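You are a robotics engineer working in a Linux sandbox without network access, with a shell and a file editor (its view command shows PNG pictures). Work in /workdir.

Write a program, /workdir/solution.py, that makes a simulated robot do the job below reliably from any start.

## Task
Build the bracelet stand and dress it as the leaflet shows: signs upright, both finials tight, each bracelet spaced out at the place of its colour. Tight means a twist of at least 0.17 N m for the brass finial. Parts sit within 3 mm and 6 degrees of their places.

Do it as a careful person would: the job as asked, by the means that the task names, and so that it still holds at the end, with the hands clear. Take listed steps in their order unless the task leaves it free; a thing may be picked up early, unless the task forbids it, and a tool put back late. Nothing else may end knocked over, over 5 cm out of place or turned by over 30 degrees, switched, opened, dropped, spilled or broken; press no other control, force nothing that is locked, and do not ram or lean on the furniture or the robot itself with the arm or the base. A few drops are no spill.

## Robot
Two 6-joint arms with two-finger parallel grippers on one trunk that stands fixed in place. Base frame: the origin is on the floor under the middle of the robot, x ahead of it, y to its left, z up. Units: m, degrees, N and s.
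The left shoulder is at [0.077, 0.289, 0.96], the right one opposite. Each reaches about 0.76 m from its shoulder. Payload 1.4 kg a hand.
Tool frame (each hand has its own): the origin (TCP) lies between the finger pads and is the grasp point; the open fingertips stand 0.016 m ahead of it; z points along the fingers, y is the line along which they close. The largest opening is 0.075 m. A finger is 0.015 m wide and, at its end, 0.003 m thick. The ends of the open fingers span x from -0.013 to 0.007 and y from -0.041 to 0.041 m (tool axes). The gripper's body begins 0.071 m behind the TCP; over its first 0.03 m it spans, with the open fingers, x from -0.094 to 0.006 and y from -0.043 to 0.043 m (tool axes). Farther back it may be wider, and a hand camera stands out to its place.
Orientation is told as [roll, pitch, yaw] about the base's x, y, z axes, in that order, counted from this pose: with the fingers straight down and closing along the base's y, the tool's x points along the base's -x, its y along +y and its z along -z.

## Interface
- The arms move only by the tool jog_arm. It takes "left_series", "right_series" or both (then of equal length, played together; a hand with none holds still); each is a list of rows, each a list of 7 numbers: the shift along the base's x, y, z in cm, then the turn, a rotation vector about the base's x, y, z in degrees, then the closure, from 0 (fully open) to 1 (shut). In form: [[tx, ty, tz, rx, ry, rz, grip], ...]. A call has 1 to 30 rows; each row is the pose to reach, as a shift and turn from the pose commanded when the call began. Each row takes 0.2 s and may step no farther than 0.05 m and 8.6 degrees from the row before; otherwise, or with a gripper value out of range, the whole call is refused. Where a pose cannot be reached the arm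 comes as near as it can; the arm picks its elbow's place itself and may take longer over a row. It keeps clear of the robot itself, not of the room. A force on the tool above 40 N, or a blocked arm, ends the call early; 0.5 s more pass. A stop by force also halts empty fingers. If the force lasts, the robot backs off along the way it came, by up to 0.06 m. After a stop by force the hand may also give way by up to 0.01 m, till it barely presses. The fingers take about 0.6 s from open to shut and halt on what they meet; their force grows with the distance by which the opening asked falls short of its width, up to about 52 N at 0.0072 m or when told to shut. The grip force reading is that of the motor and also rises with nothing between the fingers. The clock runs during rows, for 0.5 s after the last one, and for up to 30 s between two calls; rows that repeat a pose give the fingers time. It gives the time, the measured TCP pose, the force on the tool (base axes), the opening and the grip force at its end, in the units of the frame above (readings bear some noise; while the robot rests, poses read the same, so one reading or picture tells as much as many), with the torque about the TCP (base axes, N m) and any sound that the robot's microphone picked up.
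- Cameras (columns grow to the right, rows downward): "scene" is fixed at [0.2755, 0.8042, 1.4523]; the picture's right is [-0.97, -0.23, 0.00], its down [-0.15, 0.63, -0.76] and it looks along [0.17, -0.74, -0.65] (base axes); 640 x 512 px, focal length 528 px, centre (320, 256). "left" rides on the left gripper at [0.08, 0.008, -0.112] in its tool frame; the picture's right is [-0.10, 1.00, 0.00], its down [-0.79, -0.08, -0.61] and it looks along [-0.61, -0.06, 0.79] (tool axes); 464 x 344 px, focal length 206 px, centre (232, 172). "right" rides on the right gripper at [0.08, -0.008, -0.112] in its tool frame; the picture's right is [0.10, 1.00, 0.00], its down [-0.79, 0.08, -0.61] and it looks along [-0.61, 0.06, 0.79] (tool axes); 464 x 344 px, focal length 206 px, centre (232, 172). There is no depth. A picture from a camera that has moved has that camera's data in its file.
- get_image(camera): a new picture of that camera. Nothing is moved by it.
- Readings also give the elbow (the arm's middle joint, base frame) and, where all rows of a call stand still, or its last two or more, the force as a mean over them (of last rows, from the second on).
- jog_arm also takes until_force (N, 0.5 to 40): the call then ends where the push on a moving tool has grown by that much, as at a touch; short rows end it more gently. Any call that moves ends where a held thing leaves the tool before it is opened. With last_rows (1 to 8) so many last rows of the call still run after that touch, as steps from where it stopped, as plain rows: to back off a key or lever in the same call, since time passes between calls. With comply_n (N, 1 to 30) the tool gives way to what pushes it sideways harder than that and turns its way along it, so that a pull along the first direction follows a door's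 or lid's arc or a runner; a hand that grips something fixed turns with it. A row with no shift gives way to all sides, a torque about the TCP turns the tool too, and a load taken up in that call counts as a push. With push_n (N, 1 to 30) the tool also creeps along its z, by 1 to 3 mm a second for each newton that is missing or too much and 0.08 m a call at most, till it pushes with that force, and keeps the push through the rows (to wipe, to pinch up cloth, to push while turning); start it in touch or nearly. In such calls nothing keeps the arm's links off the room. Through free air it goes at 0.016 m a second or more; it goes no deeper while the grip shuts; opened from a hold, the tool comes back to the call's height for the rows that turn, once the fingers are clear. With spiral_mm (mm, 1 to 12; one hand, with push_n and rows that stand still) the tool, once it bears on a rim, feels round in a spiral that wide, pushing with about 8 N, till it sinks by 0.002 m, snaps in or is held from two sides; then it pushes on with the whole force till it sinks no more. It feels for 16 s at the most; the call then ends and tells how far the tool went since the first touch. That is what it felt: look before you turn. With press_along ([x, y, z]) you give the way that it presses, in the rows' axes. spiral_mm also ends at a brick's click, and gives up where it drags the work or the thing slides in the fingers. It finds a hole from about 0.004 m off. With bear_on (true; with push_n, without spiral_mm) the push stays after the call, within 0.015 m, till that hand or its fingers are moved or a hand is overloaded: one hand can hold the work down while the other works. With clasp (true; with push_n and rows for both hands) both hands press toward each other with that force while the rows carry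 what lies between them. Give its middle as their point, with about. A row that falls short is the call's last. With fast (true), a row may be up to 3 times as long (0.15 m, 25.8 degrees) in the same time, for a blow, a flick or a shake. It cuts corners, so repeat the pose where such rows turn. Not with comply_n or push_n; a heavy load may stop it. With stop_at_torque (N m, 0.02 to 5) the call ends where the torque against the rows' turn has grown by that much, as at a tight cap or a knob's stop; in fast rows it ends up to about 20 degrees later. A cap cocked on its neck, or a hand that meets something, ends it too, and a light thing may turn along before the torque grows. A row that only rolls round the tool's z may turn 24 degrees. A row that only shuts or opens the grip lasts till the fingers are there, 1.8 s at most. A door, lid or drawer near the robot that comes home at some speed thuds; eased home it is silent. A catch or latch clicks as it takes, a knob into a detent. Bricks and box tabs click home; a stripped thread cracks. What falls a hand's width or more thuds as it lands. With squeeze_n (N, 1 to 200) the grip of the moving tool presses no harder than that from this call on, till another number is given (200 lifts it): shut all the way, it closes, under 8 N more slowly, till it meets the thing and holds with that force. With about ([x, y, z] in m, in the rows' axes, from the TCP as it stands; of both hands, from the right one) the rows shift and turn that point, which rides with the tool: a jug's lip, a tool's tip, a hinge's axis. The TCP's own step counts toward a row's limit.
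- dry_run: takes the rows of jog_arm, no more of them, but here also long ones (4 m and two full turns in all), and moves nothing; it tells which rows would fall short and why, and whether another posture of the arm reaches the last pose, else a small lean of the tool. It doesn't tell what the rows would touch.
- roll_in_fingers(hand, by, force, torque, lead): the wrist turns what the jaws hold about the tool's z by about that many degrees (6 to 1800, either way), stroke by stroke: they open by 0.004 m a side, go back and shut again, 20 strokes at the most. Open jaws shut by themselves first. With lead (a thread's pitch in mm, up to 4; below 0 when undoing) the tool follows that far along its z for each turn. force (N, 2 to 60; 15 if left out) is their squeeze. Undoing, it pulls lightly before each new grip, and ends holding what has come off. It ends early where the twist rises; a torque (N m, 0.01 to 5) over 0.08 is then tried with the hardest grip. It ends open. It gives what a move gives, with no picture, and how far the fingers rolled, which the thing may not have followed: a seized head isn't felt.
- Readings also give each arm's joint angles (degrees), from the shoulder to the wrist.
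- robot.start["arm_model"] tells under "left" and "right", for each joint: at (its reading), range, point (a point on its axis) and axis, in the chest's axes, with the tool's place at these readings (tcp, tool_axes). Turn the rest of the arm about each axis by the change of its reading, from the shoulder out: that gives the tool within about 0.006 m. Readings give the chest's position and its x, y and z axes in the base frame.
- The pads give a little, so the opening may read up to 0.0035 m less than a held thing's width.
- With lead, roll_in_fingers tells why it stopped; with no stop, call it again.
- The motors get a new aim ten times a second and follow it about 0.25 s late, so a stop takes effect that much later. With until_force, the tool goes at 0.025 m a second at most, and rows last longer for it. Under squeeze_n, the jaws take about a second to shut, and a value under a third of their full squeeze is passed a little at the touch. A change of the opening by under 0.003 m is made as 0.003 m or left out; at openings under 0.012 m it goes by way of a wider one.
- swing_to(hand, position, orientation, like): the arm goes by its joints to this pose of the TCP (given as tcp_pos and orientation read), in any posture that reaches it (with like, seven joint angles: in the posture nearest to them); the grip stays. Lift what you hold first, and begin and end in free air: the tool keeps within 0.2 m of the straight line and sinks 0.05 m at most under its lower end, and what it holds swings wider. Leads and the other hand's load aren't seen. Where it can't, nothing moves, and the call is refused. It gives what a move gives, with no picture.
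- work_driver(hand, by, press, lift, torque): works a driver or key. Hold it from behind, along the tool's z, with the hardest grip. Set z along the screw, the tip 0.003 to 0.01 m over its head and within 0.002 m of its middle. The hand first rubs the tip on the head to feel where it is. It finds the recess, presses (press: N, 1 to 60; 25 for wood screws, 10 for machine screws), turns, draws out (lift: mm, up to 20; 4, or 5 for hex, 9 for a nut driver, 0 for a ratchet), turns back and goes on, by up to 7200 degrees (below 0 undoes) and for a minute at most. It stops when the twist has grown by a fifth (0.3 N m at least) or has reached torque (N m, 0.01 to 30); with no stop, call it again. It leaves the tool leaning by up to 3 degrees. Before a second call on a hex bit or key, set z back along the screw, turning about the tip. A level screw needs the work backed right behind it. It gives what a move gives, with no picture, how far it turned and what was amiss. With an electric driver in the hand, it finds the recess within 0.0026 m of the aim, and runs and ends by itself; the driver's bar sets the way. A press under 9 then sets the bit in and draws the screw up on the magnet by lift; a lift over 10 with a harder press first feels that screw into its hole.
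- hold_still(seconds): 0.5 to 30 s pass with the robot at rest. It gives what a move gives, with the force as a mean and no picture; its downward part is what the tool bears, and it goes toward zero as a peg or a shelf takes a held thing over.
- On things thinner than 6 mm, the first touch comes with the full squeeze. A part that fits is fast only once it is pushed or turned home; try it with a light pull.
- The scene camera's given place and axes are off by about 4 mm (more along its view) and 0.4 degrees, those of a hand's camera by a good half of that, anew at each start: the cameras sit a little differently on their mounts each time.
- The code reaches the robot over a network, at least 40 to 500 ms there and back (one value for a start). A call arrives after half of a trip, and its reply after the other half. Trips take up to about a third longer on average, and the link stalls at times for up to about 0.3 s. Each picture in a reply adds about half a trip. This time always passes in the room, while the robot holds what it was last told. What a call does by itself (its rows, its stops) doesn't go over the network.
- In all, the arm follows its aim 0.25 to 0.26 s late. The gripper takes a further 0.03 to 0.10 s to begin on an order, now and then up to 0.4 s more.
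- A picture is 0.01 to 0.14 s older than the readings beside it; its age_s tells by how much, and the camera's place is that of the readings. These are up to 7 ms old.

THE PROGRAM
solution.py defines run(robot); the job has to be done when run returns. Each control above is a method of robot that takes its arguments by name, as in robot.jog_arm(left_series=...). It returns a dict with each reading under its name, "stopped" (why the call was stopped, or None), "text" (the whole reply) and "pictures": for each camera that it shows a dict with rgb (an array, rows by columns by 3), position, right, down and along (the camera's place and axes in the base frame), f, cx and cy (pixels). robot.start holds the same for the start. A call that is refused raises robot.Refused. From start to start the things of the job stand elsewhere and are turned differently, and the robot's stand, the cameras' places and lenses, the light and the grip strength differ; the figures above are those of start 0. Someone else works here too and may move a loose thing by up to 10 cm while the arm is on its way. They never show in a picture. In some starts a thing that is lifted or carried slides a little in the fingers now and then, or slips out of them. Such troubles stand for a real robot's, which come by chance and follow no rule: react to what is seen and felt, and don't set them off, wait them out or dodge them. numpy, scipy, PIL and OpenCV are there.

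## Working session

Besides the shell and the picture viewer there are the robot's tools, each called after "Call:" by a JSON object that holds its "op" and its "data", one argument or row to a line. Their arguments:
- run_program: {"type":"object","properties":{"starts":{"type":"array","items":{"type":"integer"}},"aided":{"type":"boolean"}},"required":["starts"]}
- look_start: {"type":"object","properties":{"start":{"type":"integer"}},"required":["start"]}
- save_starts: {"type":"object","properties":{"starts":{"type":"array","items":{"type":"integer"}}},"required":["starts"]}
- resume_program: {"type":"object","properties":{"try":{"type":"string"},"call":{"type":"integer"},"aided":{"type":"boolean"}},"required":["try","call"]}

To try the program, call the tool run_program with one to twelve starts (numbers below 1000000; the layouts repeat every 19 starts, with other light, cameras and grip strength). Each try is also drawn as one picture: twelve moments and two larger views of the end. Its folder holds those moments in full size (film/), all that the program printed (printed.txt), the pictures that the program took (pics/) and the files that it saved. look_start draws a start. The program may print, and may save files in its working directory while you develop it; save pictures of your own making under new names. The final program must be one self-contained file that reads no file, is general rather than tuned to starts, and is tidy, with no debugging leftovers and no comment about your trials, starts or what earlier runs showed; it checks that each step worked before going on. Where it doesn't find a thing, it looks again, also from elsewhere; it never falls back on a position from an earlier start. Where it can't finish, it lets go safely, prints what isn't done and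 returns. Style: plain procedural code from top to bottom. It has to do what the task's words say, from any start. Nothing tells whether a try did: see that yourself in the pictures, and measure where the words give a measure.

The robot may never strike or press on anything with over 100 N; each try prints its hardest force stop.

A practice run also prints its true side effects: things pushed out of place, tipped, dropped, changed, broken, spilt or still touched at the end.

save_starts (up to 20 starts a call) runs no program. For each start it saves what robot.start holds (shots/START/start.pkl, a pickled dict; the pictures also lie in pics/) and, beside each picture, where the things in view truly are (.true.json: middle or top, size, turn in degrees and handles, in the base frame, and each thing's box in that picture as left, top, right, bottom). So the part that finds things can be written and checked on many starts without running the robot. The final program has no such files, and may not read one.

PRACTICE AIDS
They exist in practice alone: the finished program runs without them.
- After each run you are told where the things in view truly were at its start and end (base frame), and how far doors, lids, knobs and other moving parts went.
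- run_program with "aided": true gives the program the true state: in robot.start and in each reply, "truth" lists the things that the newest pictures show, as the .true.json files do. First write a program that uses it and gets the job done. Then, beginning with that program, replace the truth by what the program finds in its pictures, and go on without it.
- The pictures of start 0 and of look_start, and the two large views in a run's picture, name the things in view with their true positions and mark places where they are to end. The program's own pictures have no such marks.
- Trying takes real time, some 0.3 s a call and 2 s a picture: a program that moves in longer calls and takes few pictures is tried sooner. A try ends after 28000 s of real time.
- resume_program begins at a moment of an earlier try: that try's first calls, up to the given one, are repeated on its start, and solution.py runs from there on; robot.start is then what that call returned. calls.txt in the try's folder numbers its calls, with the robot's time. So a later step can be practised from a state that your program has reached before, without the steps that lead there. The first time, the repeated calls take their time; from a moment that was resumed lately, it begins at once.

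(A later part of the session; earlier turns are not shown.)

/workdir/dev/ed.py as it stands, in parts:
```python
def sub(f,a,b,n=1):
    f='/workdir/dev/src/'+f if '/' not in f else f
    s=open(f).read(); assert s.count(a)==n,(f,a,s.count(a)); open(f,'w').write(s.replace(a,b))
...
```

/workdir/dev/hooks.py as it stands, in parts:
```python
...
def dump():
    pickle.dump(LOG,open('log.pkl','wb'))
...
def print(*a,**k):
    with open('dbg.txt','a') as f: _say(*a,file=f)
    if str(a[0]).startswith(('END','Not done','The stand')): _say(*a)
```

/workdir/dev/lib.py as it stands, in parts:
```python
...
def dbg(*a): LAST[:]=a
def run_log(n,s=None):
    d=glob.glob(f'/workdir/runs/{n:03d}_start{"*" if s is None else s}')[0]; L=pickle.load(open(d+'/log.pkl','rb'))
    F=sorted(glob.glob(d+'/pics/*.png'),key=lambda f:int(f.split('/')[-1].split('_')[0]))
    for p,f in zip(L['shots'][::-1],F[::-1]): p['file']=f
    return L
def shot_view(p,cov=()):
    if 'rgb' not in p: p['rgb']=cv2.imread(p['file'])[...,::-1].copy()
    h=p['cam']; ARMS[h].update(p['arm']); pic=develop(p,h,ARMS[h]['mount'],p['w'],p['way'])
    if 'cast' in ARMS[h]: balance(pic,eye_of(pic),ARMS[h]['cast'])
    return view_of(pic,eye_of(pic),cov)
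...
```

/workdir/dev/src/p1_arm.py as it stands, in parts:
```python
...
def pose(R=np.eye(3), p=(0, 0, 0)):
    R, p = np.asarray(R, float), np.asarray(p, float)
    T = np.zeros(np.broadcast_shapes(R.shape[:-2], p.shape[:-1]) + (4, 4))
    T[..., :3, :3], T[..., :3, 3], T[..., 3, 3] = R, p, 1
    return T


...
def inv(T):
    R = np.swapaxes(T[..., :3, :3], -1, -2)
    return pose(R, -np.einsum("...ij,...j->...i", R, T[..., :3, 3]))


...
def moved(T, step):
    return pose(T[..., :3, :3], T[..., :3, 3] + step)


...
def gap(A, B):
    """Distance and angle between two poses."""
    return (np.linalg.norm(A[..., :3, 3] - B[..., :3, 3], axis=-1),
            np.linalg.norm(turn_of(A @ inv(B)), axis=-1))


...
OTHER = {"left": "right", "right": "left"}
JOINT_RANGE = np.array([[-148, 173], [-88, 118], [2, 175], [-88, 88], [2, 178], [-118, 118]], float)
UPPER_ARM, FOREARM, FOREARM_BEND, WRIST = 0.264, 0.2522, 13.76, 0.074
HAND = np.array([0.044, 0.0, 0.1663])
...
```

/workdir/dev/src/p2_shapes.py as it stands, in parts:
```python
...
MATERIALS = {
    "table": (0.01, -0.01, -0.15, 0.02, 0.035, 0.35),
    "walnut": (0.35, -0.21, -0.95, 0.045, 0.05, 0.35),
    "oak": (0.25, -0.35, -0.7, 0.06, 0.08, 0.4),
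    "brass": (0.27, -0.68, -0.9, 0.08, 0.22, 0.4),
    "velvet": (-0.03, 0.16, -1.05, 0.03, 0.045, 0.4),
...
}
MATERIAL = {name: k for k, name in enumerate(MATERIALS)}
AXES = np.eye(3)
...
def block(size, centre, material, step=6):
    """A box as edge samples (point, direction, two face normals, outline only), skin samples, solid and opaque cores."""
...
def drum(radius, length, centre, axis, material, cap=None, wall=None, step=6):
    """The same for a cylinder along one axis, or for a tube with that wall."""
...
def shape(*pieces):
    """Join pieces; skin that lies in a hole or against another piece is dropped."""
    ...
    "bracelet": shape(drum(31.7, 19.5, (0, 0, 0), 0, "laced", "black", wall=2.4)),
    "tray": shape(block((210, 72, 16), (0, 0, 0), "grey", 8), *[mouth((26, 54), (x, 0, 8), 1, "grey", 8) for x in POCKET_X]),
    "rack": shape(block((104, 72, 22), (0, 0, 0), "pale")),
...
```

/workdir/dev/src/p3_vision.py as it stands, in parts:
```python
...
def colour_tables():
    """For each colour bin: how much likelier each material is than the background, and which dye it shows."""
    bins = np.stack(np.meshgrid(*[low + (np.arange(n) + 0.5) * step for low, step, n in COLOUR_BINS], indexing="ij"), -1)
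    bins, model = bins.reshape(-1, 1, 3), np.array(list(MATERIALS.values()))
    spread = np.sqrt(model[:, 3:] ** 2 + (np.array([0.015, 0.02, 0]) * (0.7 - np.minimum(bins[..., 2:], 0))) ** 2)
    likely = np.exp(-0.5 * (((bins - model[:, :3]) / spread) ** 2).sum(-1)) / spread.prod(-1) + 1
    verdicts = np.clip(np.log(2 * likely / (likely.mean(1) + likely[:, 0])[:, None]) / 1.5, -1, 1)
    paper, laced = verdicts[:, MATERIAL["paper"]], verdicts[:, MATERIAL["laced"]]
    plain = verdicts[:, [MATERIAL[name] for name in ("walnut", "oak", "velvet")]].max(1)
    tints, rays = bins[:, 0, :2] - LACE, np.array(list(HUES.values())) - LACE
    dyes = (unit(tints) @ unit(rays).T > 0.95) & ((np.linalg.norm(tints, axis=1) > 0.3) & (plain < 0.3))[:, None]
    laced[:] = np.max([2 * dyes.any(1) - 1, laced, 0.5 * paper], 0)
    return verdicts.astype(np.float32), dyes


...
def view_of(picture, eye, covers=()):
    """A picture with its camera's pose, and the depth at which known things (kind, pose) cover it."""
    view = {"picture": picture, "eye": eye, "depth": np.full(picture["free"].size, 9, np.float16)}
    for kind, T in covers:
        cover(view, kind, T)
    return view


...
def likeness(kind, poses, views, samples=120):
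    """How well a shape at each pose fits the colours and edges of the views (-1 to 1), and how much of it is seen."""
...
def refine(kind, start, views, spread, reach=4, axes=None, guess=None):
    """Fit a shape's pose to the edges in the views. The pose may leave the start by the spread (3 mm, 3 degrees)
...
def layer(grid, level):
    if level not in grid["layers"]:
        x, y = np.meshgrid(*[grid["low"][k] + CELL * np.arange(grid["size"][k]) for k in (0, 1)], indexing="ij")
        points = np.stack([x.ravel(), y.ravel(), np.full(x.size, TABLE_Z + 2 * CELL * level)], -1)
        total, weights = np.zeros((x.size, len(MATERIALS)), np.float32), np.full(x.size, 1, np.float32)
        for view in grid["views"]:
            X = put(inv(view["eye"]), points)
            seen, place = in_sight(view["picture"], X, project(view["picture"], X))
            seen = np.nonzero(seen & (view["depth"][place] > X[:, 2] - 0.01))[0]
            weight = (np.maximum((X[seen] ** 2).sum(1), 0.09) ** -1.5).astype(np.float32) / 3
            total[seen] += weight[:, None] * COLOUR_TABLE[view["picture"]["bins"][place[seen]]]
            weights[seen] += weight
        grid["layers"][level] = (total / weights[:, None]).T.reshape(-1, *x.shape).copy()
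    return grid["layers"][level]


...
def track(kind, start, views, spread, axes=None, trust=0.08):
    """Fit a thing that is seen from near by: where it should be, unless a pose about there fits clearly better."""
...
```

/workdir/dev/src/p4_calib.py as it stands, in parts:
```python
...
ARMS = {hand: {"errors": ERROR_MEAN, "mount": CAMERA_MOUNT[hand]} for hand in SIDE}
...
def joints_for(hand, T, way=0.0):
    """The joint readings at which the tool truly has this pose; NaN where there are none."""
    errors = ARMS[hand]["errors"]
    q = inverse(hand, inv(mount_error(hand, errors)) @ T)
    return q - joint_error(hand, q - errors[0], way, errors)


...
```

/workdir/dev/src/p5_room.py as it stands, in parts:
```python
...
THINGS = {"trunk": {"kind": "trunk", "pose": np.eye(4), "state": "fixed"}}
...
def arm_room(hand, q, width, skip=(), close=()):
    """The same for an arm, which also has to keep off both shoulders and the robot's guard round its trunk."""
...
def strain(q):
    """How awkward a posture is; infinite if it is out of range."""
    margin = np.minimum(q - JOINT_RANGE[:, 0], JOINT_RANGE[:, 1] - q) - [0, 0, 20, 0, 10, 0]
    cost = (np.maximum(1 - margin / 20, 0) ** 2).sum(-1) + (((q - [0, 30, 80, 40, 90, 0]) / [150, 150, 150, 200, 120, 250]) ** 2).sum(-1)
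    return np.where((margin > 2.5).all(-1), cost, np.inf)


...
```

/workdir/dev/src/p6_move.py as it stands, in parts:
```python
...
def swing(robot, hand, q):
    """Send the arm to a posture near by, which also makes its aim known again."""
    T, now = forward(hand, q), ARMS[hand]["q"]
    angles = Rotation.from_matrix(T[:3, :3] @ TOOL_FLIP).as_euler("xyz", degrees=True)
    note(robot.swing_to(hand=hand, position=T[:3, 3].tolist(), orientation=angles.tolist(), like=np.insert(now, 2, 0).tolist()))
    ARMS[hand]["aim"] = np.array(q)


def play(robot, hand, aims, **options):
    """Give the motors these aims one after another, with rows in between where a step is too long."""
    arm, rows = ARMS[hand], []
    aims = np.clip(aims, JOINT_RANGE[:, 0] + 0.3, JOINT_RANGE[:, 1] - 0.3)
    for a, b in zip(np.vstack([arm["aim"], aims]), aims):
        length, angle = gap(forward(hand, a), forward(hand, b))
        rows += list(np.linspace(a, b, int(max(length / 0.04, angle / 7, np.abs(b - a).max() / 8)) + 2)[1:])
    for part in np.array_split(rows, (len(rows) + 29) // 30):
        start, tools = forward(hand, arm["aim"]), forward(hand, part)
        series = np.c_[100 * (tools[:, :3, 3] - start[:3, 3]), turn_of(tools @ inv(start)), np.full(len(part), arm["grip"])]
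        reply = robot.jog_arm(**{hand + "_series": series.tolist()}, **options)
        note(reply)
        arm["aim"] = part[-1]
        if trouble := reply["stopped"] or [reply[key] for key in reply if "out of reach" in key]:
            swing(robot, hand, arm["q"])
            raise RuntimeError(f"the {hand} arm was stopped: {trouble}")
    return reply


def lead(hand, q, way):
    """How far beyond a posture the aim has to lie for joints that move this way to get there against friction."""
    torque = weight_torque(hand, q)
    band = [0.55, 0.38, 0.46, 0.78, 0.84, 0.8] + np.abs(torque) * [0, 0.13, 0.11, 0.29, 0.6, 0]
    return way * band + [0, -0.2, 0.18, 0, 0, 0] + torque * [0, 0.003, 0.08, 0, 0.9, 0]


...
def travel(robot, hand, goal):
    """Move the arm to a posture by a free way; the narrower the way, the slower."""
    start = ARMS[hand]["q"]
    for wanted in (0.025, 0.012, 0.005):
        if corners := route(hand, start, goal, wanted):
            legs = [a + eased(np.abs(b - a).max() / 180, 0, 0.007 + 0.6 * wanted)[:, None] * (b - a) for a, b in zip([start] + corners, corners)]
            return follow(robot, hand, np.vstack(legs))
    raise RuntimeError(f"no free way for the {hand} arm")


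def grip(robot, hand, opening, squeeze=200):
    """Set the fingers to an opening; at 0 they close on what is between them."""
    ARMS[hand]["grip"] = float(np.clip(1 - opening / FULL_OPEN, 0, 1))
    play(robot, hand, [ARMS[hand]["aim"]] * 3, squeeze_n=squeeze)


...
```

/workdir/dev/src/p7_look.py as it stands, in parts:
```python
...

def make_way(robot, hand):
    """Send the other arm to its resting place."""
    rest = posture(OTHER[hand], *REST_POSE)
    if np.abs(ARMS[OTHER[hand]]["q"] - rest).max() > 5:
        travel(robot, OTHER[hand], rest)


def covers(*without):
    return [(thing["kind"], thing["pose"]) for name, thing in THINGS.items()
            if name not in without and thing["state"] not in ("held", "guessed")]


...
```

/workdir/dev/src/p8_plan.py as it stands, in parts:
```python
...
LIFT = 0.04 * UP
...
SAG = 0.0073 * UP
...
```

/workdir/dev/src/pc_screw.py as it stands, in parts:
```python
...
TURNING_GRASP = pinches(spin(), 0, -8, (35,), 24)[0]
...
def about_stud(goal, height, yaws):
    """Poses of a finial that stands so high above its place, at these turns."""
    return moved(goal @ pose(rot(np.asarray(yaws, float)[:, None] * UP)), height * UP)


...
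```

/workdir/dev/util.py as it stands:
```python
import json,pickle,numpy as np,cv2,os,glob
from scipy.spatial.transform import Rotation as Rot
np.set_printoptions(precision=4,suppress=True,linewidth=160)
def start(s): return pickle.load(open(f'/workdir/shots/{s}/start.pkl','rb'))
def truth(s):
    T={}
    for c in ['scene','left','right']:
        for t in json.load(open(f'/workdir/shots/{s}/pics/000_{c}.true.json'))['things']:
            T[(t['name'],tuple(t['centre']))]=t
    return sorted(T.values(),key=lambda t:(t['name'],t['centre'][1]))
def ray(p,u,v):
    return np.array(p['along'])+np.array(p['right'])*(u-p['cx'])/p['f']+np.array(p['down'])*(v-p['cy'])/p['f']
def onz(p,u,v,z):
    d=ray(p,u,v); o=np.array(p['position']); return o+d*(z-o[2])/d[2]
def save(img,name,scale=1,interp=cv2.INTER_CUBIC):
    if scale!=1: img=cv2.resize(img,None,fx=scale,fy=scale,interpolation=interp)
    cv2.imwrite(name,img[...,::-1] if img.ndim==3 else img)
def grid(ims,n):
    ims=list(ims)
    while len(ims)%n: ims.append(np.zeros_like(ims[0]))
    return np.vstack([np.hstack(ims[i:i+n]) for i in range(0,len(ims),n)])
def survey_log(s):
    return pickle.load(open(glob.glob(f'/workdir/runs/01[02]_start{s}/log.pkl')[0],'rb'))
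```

View /tmp/o.png

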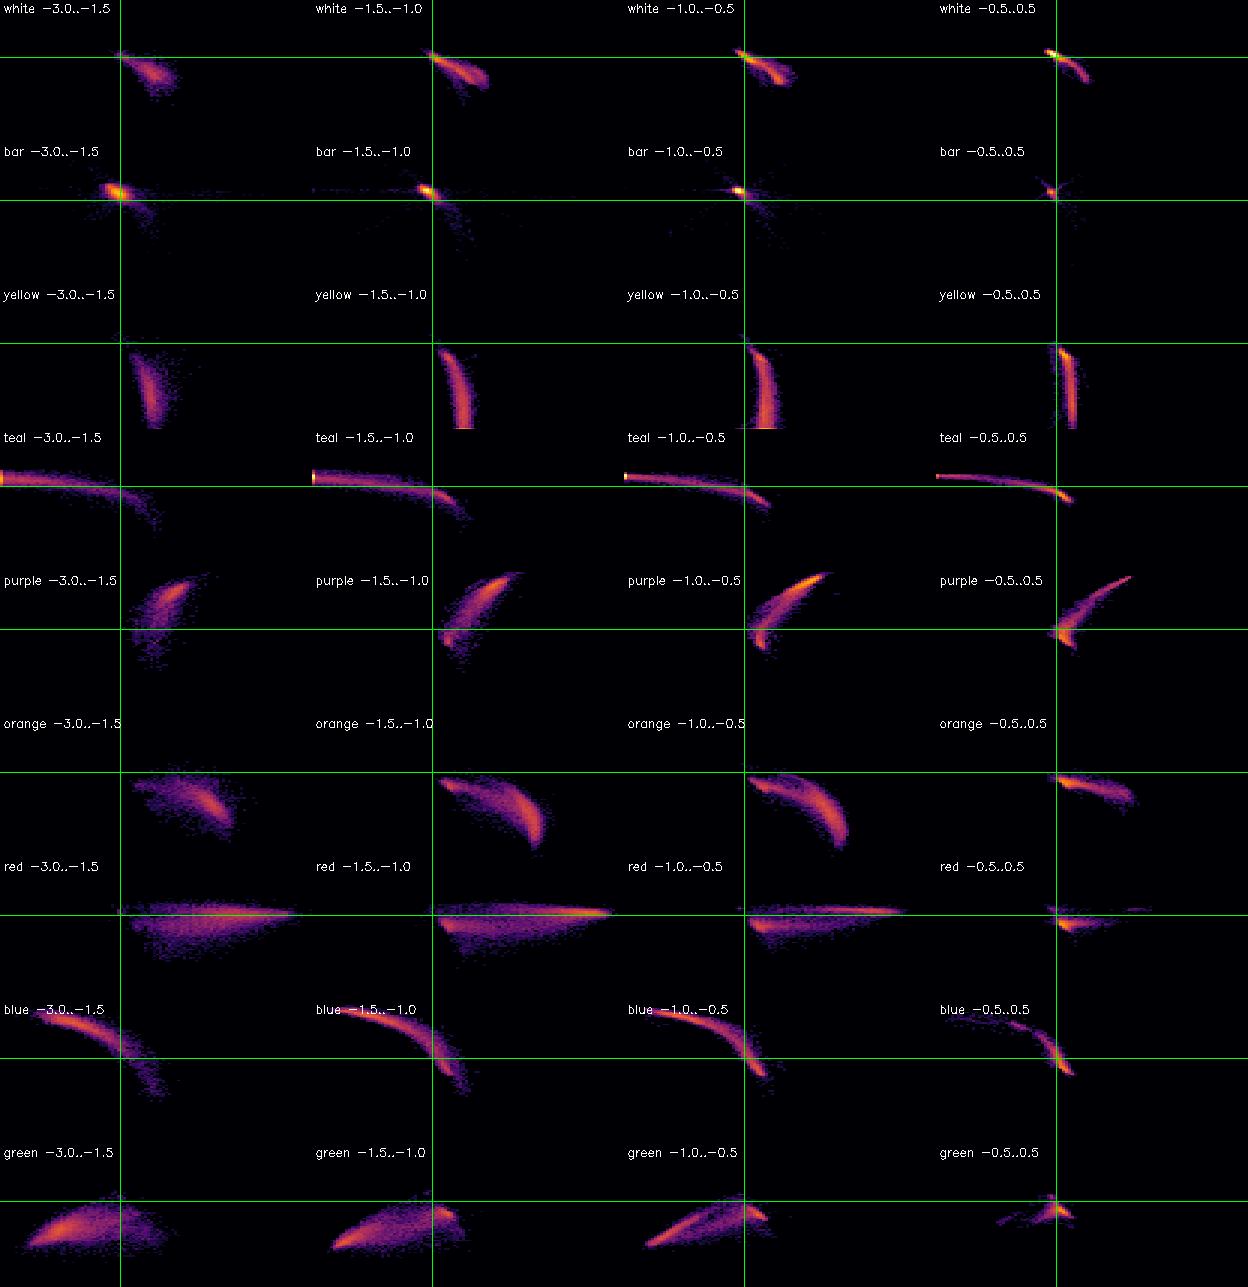

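```bash
cd /workdir/dev; export OMP_NUM_THREADS=1 OPENBLAS_NUM_THREADS=1; cat ed.py; python - <<'E'
from ed import *
# elbow margin and resync
sub('src/p5_room.py','- [0, 0, 20, 0, 10, 0]','- [0, 0, 24, 0, 10, 0]')
sub('src/p6_move.py','''    aims = np.clip(aims, JOINT_RANGE[:, 0] + 0.3, JOINT_RANGE[:, 1] - 0.3)
''','''    aims = np.clip(aims, JOINT_RANGE[:, 0] + 0.3 + LEAST_BEND, JOINT_RANGE[:, 1] - 0.3)
''')
sub('src/p5_room.py','- [0, 0, 24, 0, 10, 0]','- LEAST_BEND - [0, 0, 0, 0, 10, 0]')
sub('src/p1_arm.py','''UPPER_ARM, FOREARM, FOREARM_BEND''','''# The elbow keeps this far from the end of its range, since a straight arm can't be aimed.
LEAST_BEND = np.array([0, 0, 24, 0, 0, 0])
UPPER_ARM, FOREARM, FOREARM_BEND''')
sub('src/p6_move.py','''    """Move the arm to a posture by a free way; the narrower the way, the slower."""
    start = ARMS[hand]["q"]
''','''    """Move the arm to a posture by a free way; the narrower the way, the slower."""
    start = ARMS[hand]["q"]
    if np.abs(start + lead(hand, start, 0) - ARMS[hand]["aim"]).max() > 3:
        swing(robot, hand, start)
''')
# safe change of the opening
sub('src/p7_look.py','''def covers(*without):''','''def approach(robot, hand, opening, T):
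    """Bring the empty hand to a pose with its fingers at an opening, which is set where nothing is in their way."""
    make_way(robot, hand)
    rooms = [arm_room(hand, ARMS[hand]["q"], width) for width in np.linspace(ARMS[hand]["width"], opening, 8)]
    if min(rooms) < min(0.012, rooms[0] - 0.002):
        make_way(robot, OTHER[hand])
    grip(robot, hand, opening)
    travel(robot, hand, joints_for(hand, T))


def covers(*without):''')
sub('src/p9_carry.py','''    make_way(robot, hand)
    grip(robot, hand, opening)
    travel(robot, hand, joints_for(hand, moved(P @ G, back)))
''','''    approach(robot, hand, opening, moved(P @ G, back))
''')
sub('src/p9_carry.py','''    make_way(robot, hand)
    grip(robot, hand, 0.0)
    travel(robot, hand, joints_for(hand, tools[0]))
''','''    approach(robot, hand, 0.0, tools[0])
''')
sub('src/pa_base.py','''    make_way(robot, hand)
    grip(robot, hand, width + 0.016)
    travel(robot, hand, joints_for(hand, moved(base["pose"] @ G, LIFT)))
''','''    approach(robot, hand, width + 0.016, moved(base["pose"] @ G, LIFT))
''')
sub('src/pc_screw.py','''    make_way(robot, hand)
    grip(robot, hand, 0.04)
    travel(robot, hand, joints_for(hand, about_stud(P, 0.045, stops)[0] @ TURNING_GRASP[0]))
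''','''    approach(robot, hand, 0.04, about_stud(P, 0.045, stops)[0] @ TURNING_GRASP[0])
''')
# draped material
sub('src/p2_shapes.py','''MATERIAL = {name: k for k, name in enumerate(MATERIALS)}''','''# On a bar, any colour but that of its velvet speaks for a bracelet.
MATERIAL = {name: k for k, name in enumerate([*MATERIALS, "not velvet"])}''')
sub('src/p2_shapes.py','''    "tray": shape(block((210''','''    "hung bracelet": shape(drum(31.7, 19.5, (0, 0, 0), 0, "not velvet", "black", wall=2.4)),
    "tray": shape(block((210''')
sub('src/p3_vision.py','''    return verdicts.astype(np.float32), dyes
''','''    unlike = np.maximum(np.linalg.norm(bins[:, 0, :2] - MATERIALS["velvet"][:2], axis=1) / 0.07 - 1.8, bins[:, 0, 2] / 0.25 + 1.8)
    return np.c_[verdicts, np.clip(unlike, -1, 1)].astype(np.float32), dyes
''')
sub('src/p3_vision.py','np.zeros((x.size, len(MATERIALS)), np.float32)','np.zeros((x.size, len(MATERIAL)), np.float32)')
E
cat > ringtest.py <<'E'
from lib import *
np.set_printoptions(precision=2,suppress=True,linewidth=200)
out=[]; rng=np.random.default_rng(0)
for d in sorted(glob.glob('/workdir/runs/05[789]_start*')+glob.glob('/workdir/runs/06[12]_start*')):
    n,s=int(d[14:17]),int(d.split('start')[1])
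    if 'built and dressed' not in open(d+'/dbg.txt').read() and s!=58: continue
    L=run_log(n,s)
    for i,p in enumerate(L['shots']):
        if 'things' not in p or p['held'] or p['w']<.06: continue
        th=p['things']; rings=[m for m,t in th.items() if t['state']=='placed' and t['kind']=='bracelet']
        if not rings: continue
        ARMS[p['cam']].update(p['arm']); eye=pose(np.array([p['right'],p['down'],p['along']]).T,p['position'])
        aim=lambda m:np.linalg.norm((inv(eye)@th[m]['pose'])[:3,3]-[0,-.35*.19,.94*.19])
        m=min(rings,key=aim)
        if aim(m)<.02: out.append((n,s,i,m,{k:v for k,v in p.items() if k!='truth'}))
print(len(out)); pickle.dump(out,open('/tmp/ringviews.pkl','wb'))
E
python ringtest.py
```

```text
def sub(f,a,b,n=1):
    f='/workdir/dev/src/'+f if '/' not in f else f
    s=open(f).read(); assert s.count(a)==n,(f,a,s.count(a)); open(f,'w').write(s.replace(a,b))
def between(f,a,b,new):
    f='/workdir/dev/src/'+f; s=open(f).read(); assert s.count(a)==1,(f,a,s.count(a)); i=s.index(a); j=s.index(b,i) if b else len(s); open(f,'w').write(s[:i]+new+s[j:])
488
```

```bash
cd /workdir/dev; export OMP_NUM_THREADS=1 OPENBLAS_NUM_THREADS=1; cat > ringtest2.py <<'E'
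from lib import *
np.set_printoptions(precision=2,suppress=True,linewidth=200)
D=pickle.load(open('/tmp/ringviews.pkl','rb')); R=[]
def hanging(name, bar, views):
    poses = moved(bar, np.outer(np.r_[-1, 1][:, None] * np.arange(0.029, 0.12, 0.0015), bar[:3, 0]) - SAG)
    others = np.array([thing["pose"][:3, 3] for other, thing in THINGS.items() if other != name])
    poses = poses[np.linalg.norm(poses[:, None, :3, 3] - others, axis=-1).min(1) > 0.016]
    c,e=likeness("hung bracelet", poses, views)
    return poses[np.argmax(c+2*e)]
k=int(sys.argv[1])
for n,s,i,m,p in D[k::2]:
    THINGS.clear(); THINGS.update(p['things']); T=THINGS[m]['pose']
    bar=min((b for b in THINGS if THINGS[b]['kind']=='bar'),key=lambda b:gap(THINGS[b]['pose'],T)[0]); B=THINGS[bar]['pose']
    v=shot_view(p,covers(bar,'base')); base=THINGS['base']['pose']
    seen,share,_,_=refine('base',base,[v],[3,3,2,.5,.5,1],5); O=seen@inv(base) if share>.6 else np.eye(4)
    seen,merit=track('bar',O@B,[v],[2,2,1,1,1,1.5]); O=seen@inv(B) if merit>.4 else O
    v=view_of(v['picture'],v['eye'],covers(m)); ax=O@pose(B[:3,:3],T[:3,3])
    a,ma=track('bracelet',O@T,[v],[5,1,.5,1,1,7],ax,0.)
    H=hanging(m,O@B,[v]); b,mb=track('hung bracelet',H,[v],[3,1,.5,1,1,7],pose(ax[:3,:3],H[:3,3]),0.)
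    f=lambda X:(inv(ax)@X)[0,3]*1000
    R.append((n,s,i,m.split()[0],f(a),ma,f(H),f(b),mb)); p.pop('rgb')
pickle.dump(R,open(f'/tmp/rr{k}.pkl','wb'))
E
(python ringtest2.py 0 & python ringtest2.py 1; wait); python - <<'E'
import pickle,numpy as np
R=sorted(pickle.load(open('/tmp/rr0.pkl','rb'))+pickle.load(open('/tmp/rr1.pkl','rb')))
for c in ['white','yellow','teal','purple','orange','red','blue','green']:
    A=np.array([r[4:] for r in R if r[3]==c]); print(c,len(A),'old merit',np.percentile(A[:,1],[5,50]).round(2),'new',np.percentile(A[:,4],[5,50]).round(2),'|old| %.2f |new| %.2f'%(np.median(abs(A[:,0])),np.median(abs(A[:,3]))))
for r in R:
    if abs(r[4]-r[7])>1.2 or r[8]<.35: print(*r[:4],*['%.2f'%x for x in r[4:]])
E
```

```text
white 68 old merit [0.25 0.37] new [0.39 0.49] |old| 0.88 |new| 1.00
yellow 53 old merit [0.45 0.54] new [0.47 0.56] |old| 0.81 |new| 0.96
teal 60 old merit [0.4  0.51] new [0.45 0.51] |old| 0.72 |new| 0.68
purple 64 old merit [0.4  0.52] new [0.39 0.52] |old| 0.97 |new| 1.06
orange 55 old merit [0.4  0.52] new [0.45 0.56] |old| 1.04 |new| 1.03
red 63 old merit [0.41 0.48] new [0.44 0.51] |old| 0.64 |new| 0.63
blue 63 old merit [0.46 0.54] new [0.45 0.55] |old| 0.97 |new| 1.04
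green 62 old merit [0.4  0.51] new [0.41 0.53] |old| 0.66 |new| 0.97
57 0 119 teal 1.44 0.62 5.50 3.78 0.50
57 0 192 purple 1.21 0.57 2.02 2.47 0.59
57 6 119 purple -1.43 0.29 -7.01 -8.05 0.34
57 6 126 teal -2.92 0.50 -0.50 -1.09 0.44
57 6 176 teal -0.32 0.52 0.96 1.17 0.51
57 7 83 teal 1.03 0.32 -16.00 -14.90 0.45
57 7 93 yellow 0.21 0.48 2.47 1.50 0.52
57 7 160 white 0.85 0.44 -1.00 -1.44 0.50
57 8 200 white -1.00 0.32 -2.56 -2.72 0.38
57 8 213 red -1.36 0.49 -0.48 -0.09 0.48
57 10 178 red -0.55 0.46 0.44 0.94 0.55
57 11 156 white -0.16 0.39 151.95 151.30 0.35
57 15 90 purple -0.10 0.53 -2.55 -4.11 0.38
57 16 164 red -0.25 0.40 2.52 1.69 0.44
58 32 246 white -2.52 0.43 -155.04 -154.59 0.27
58 32 252 white -1.37 0.37 -152.05 -152.40 0.34
58 32 277 green 0.36 0.45 -1.98 -1.20 0.42
58 37 204 blue -1.33 0.54 161.05 159.64 0.30
61 59 201 teal 0.89 0.48 -0.43 -0.51 0.52
61 60 166 purple 0.13 0.48 0.54 1.37 0.52
61 60 221 green 0.75 0.53 0.44 -1.26 0.51
61 60 244 teal -1.12 0.46 0.98 0.34 0.48
61 63 232 green -1.76 0.50 159.57 156.81 0.47
61 63 240 green 0.57 0.51 -1.94 -1.91 0.54
61 63 257 orange -0.90 0.53 -161.02 -160.55 0.47
61 66 147 teal -2.24 0.53 -0.44 -0.54 0.50
61 66 153 teal 1.50 0.48 2.52 3.16 0.51
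61 66 245 purple 1.50 0.46 0.52 -0.31 0.49
62 57 199 white -1.20 0.25 -1.95 -2.45 0.42
62 57 252 purple 0.89 0.45 -118.99 -119.36 0.40
62 58 222 white -2.08 0.17 -22.94 -22.60 0.50
62 58 223 white -2.90 0.22 -21.50 -22.50 0.48
62 58 224 white -3.68 0.37 -23.12 -23.58 0.58
62 58 225 white -16.50 0.30 -19.26 -19.01 0.61
62 65 219 red -0.20 0.44 1.21 1.86 0.46
62 65 254 green 1.25 0.36 158.57 159.46 0.37
62 65 261 green 0.07 0.28 164.37 164.00 0.39
62 65 267 green 0.54 0.40 1.01 2.03 0.41
62 65 275 blue -2.50 0.46 -1.00 -1.18 0.53
62 68 231 blue -0.97 0.47 -1.94 -2.45 0.52
62 72 225 yellow -0.81 0.50 -2.50 -2.27 0.53
```

```bash
cd /workdir/dev; wc -l src/*.py; cat build.sh; cat src/p0_head.py src/p1_arm.py
```

```text
     5 src/p0_head.py
   156 src/p1_arm.py
   189 src/p2_shapes.py
   465 src/p3_vision.py
   139 src/p4_calib.py
   125 src/p5_room.py
   119 src/p6_move.py
   293 src/p7_look.py
   204 src/p8_plan.py
   351 src/p9_carry.py
   198 src/pa_base.py
   143 src/pb_fit.py
    91 src/pc_screw.py
   253 src/pd_job.py
  2731 total
#!/bin/bash
# usage: build.sh [dev main file] [state pickle]  -> solution.py
cd /workdir
if [ -n "$1" ]; then
  echo "import os,sys; PRE=('numpy' in sys.modules,os.environ.get('OPENBLAS_NUM_THREADS'),os.environ.get('OMP_NUM_THREADS')); os.environ['OPENBLAS_NUM_THREADS']=os.environ['OMP_NUM_THREADS']='1'" > solution.py
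  cat dev/src/p*.py dev/hooks.py dev/$1 >> solution.py
else cat dev/src/p*.py | grep -v '^ *dbg(' > solution.py; fi
python -m py_compile solution.py && wc -l solution.py
import numpy as np
import cv2
from scipy.optimize import least_squares, linear_sum_assignment
from scipy.sparse.csgraph import dijkstra
from scipy.spatial.transform import Rotation
# ---------------------------------------------------------------- poses

def rot(turn):
    """Rotation matrix (or matrices) of a rotation vector in degrees."""
    return Rotation.from_rotvec(np.asarray(turn, float), degrees=True).as_matrix()


def turn_of(R):
    return Rotation.from_matrix(R[..., :3, :3]).as_rotvec(degrees=True)


def pose(R=np.eye(3), p=(0, 0, 0)):
    R, p = np.asarray(R, float), np.asarray(p, float)
    T = np.zeros(np.broadcast_shapes(R.shape[:-2], p.shape[:-1]) + (4, 4))
    T[..., :3, :3], T[..., :3, 3], T[..., 3, 3] = R, p, 1
    return T


def shift(x=0.0, y=0.0, z=0.0):
    return pose(p=(x, y, z))


def spin(x=0.0, y=0.0, z=0.0):
    return pose(rot((x, y, z)))


def turns(axis, step):
    """Poses that go once round an axis in steps of that many degrees."""
    return pose(rot(np.arange(0, 360, step)[:, None] * np.eye(3)[axis]))


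def nudge(step):
    """The pose of a shift (mm) and a turn (degrees) given as six numbers."""
    return pose(rot(step[..., 3:]), step[..., :3] / 1000)


def inv(T):
    R = np.swapaxes(T[..., :3, :3], -1, -2)
    return pose(R, -np.einsum("...ij,...j->...i", R, T[..., :3, 3]))


def put(T, points):
    """Points (n, 3) carried by a pose, or by each of many poses."""
    return np.asarray(points, float) @ np.swapaxes(T[..., :3, :3], -1, -2) + T[..., None, :3, 3]


def moved(T, step):
    return pose(T[..., :3, :3], T[..., :3, 3] + step)


def turned(T, turn, about):
    R = rot(turn)
    return pose(R @ T[:3, :3], about + R @ (T[:3, 3] - about))


def blend(A, B, parts):
    """Poses at the given fractions of the straight way from A to B."""
    parts = np.asarray(parts, float)[:, None]
    return pose(rot(parts * turn_of(B @ inv(A))) @ A[:3, :3], A[:3, 3] + parts * (B[:3, 3] - A[:3, 3]))


def gap(A, B):
    """Distance and angle between two poses."""
    return (np.linalg.norm(A[..., :3, 3] - B[..., :3, 3], axis=-1),
            np.linalg.norm(turn_of(A @ inv(B)), axis=-1))


def yaw_of(T):
    return np.degrees(np.arctan2(T[1, 0], T[0, 0]))


def wrap(angle, period=360.0):
    return (angle + period / 2) % period - period / 2


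def unit(v):
    return v / np.maximum(np.linalg.norm(v, axis=-1, keepdims=True), 1e-12)


def downward(heading=0.0, tilt=0.0, lean=0.0):
    """Tool with the fingers down, tilted toward its heading and leant about its own x."""
    return spin(z=heading) @ spin(y=180 - tilt) @ spin(x=lean)


# ---------------------------------------------------------------- kinematics

SIDE = {"left": 1.0, "right": -1.0}
OTHER = {"left": "right", "right": "left"}
JOINT_RANGE = np.array([[-148, 173], [-88, 118], [2, 175], [-88, 88], [2, 178], [-118, 118]], float)
# The elbow keeps this far from the end of its range, since a straight arm can't be aimed.
LEAST_BEND = np.array([0, 0, 24, 0, 0, 0])
UPPER_ARM, FOREARM, FOREARM_BEND, WRIST = 0.264, 0.2522, 13.76, 0.074
HAND = np.array([0.044, 0.0, 0.1663])
FULL_OPEN = 0.075
CAMERA_MOUNT = {"left": pose(rot([-28.46, -31.36, 91.73]), [0.0795, 0.0079, -0.1127]),
                "right": pose(rot([-30.57, -27.70, 81.06]), [0.0795, -0.0081, -0.1118])}


def shoulder(hand):
    return np.array([0.06, 0.3 * SIDE[hand], 0.96])


def about_axis(axis, angle):
    c, s = np.cos(np.radians(angle)), np.sin(np.radians(angle))
    i, j = (axis + 1) % 3, (axis + 2) % 3
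    R = np.zeros(np.shape(angle) + (3, 3))
    R[..., axis, axis], R[..., i, i], R[..., j, j], R[..., i, j], R[..., j, i] = 1, c, c, -s, s
    return R


def chain(hand, q):
    """Elbow, wrist pitch joint, wrist frame and tool pose for joint angles (..., 6)."""
    s, q = SIDE[hand], np.moveaxis(np.asarray(q, float), -1, 0)
    R = about_axis(2, -s * q[0])
    elbow = shoulder(hand) + 0.02 * R[..., 0] + UPPER_ARM * (R @ about_axis(1, q[1]))[..., 2]
    knuckle = elbow + FOREARM * (R @ about_axis(1, q[1] + q[2] - FOREARM_BEND))[..., 2]
    R = R @ about_axis(1, q[1] + q[2] + q[3])
    wrist = pose(R, knuckle + WRIST * R[..., 2])
    R = R @ about_axis(0, -s * (q[4] - 90)) @ about_axis(2, -s * q[5])
    return elbow, knuckle, wrist, pose(R, wrist[..., :3, 3] + R @ HAND)


def forward(hand, q):
    return chain(hand, q)[3]


def inverse(hand, T):
    """Joint angles (elbow up) for tool poses; NaN where the arm is too short."""
    s = SIDE[hand]
    w = np.moveaxis(T[..., :3, 3] - T[..., :3, :3] @ HAND - shoulder(hand), -1, 0)
    heading = np.degrees(np.arctan2(w[1], w[0]))
    A = about_axis(2, -heading) @ T[..., :3, :3]
    pitch = np.arctan2(A[..., 0, 2], A[..., 2, 2]) % (2 * np.pi)
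    swing = np.degrees(np.arcsin(np.clip(-A[..., 1, 2], -1, 1)))
    roll = np.degrees(np.arctan2(A[..., 1, 0], A[..., 1, 1]))
    r, z = np.hypot(w[0], w[1]) - 0.02 - WRIST * np.sin(pitch), w[2] - WRIST * np.cos(pitch)
    c = (r * r + z * z - UPPER_ARM ** 2 - FOREARM ** 2) / (2 * UPPER_ARM * FOREARM)
    bend = np.where(np.abs(c) <= 1, np.arccos(np.clip(c, -1, 1)), np.nan)
    lean = np.degrees(np.arctan2(r, z) - np.arctan2(FOREARM * np.sin(bend), UPPER_ARM + FOREARM * np.cos(bend)))
    elbow = np.degrees(bend) + FOREARM_BEND
    return np.stack([-s * heading, lean, elbow, np.degrees(pitch) - lean - elbow, 90 - s * swing, -s * roll], -1)


def jacobian(hand, q):
    """Tool shift (m) and turn (rad) for each radian of each joint."""
    T = forward(hand, np.vstack([q, q + 0.01 * np.eye(6)]))
    return np.vstack([(T[1:, :3, 3] - T[0, :3, 3]).T, np.radians(turn_of(T[1:] @ inv(T[0]))).T]) / np.radians(0.01)


def weight_torque(hand, q):
    """Torque (N m) with which each joint holds the arm up."""
    steps = np.asarray(q)[..., None, :] + np.vstack([np.zeros(6), 0.01 * np.eye(6)])
    elbow, knuckle, wrist, tool = chain(hand, steps)
    body = put(tool, [[-0.044, 0, -0.11]])[..., 0, 2]
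    height = 1.22 * elbow[..., 2] + 0.72 * knuckle[..., 2] + 0.64 * wrist[..., 2, 3] + 0.6 * body
    return 9.81 * (height[..., 1:] - height[..., :1]) / np.radians(0.01)
```

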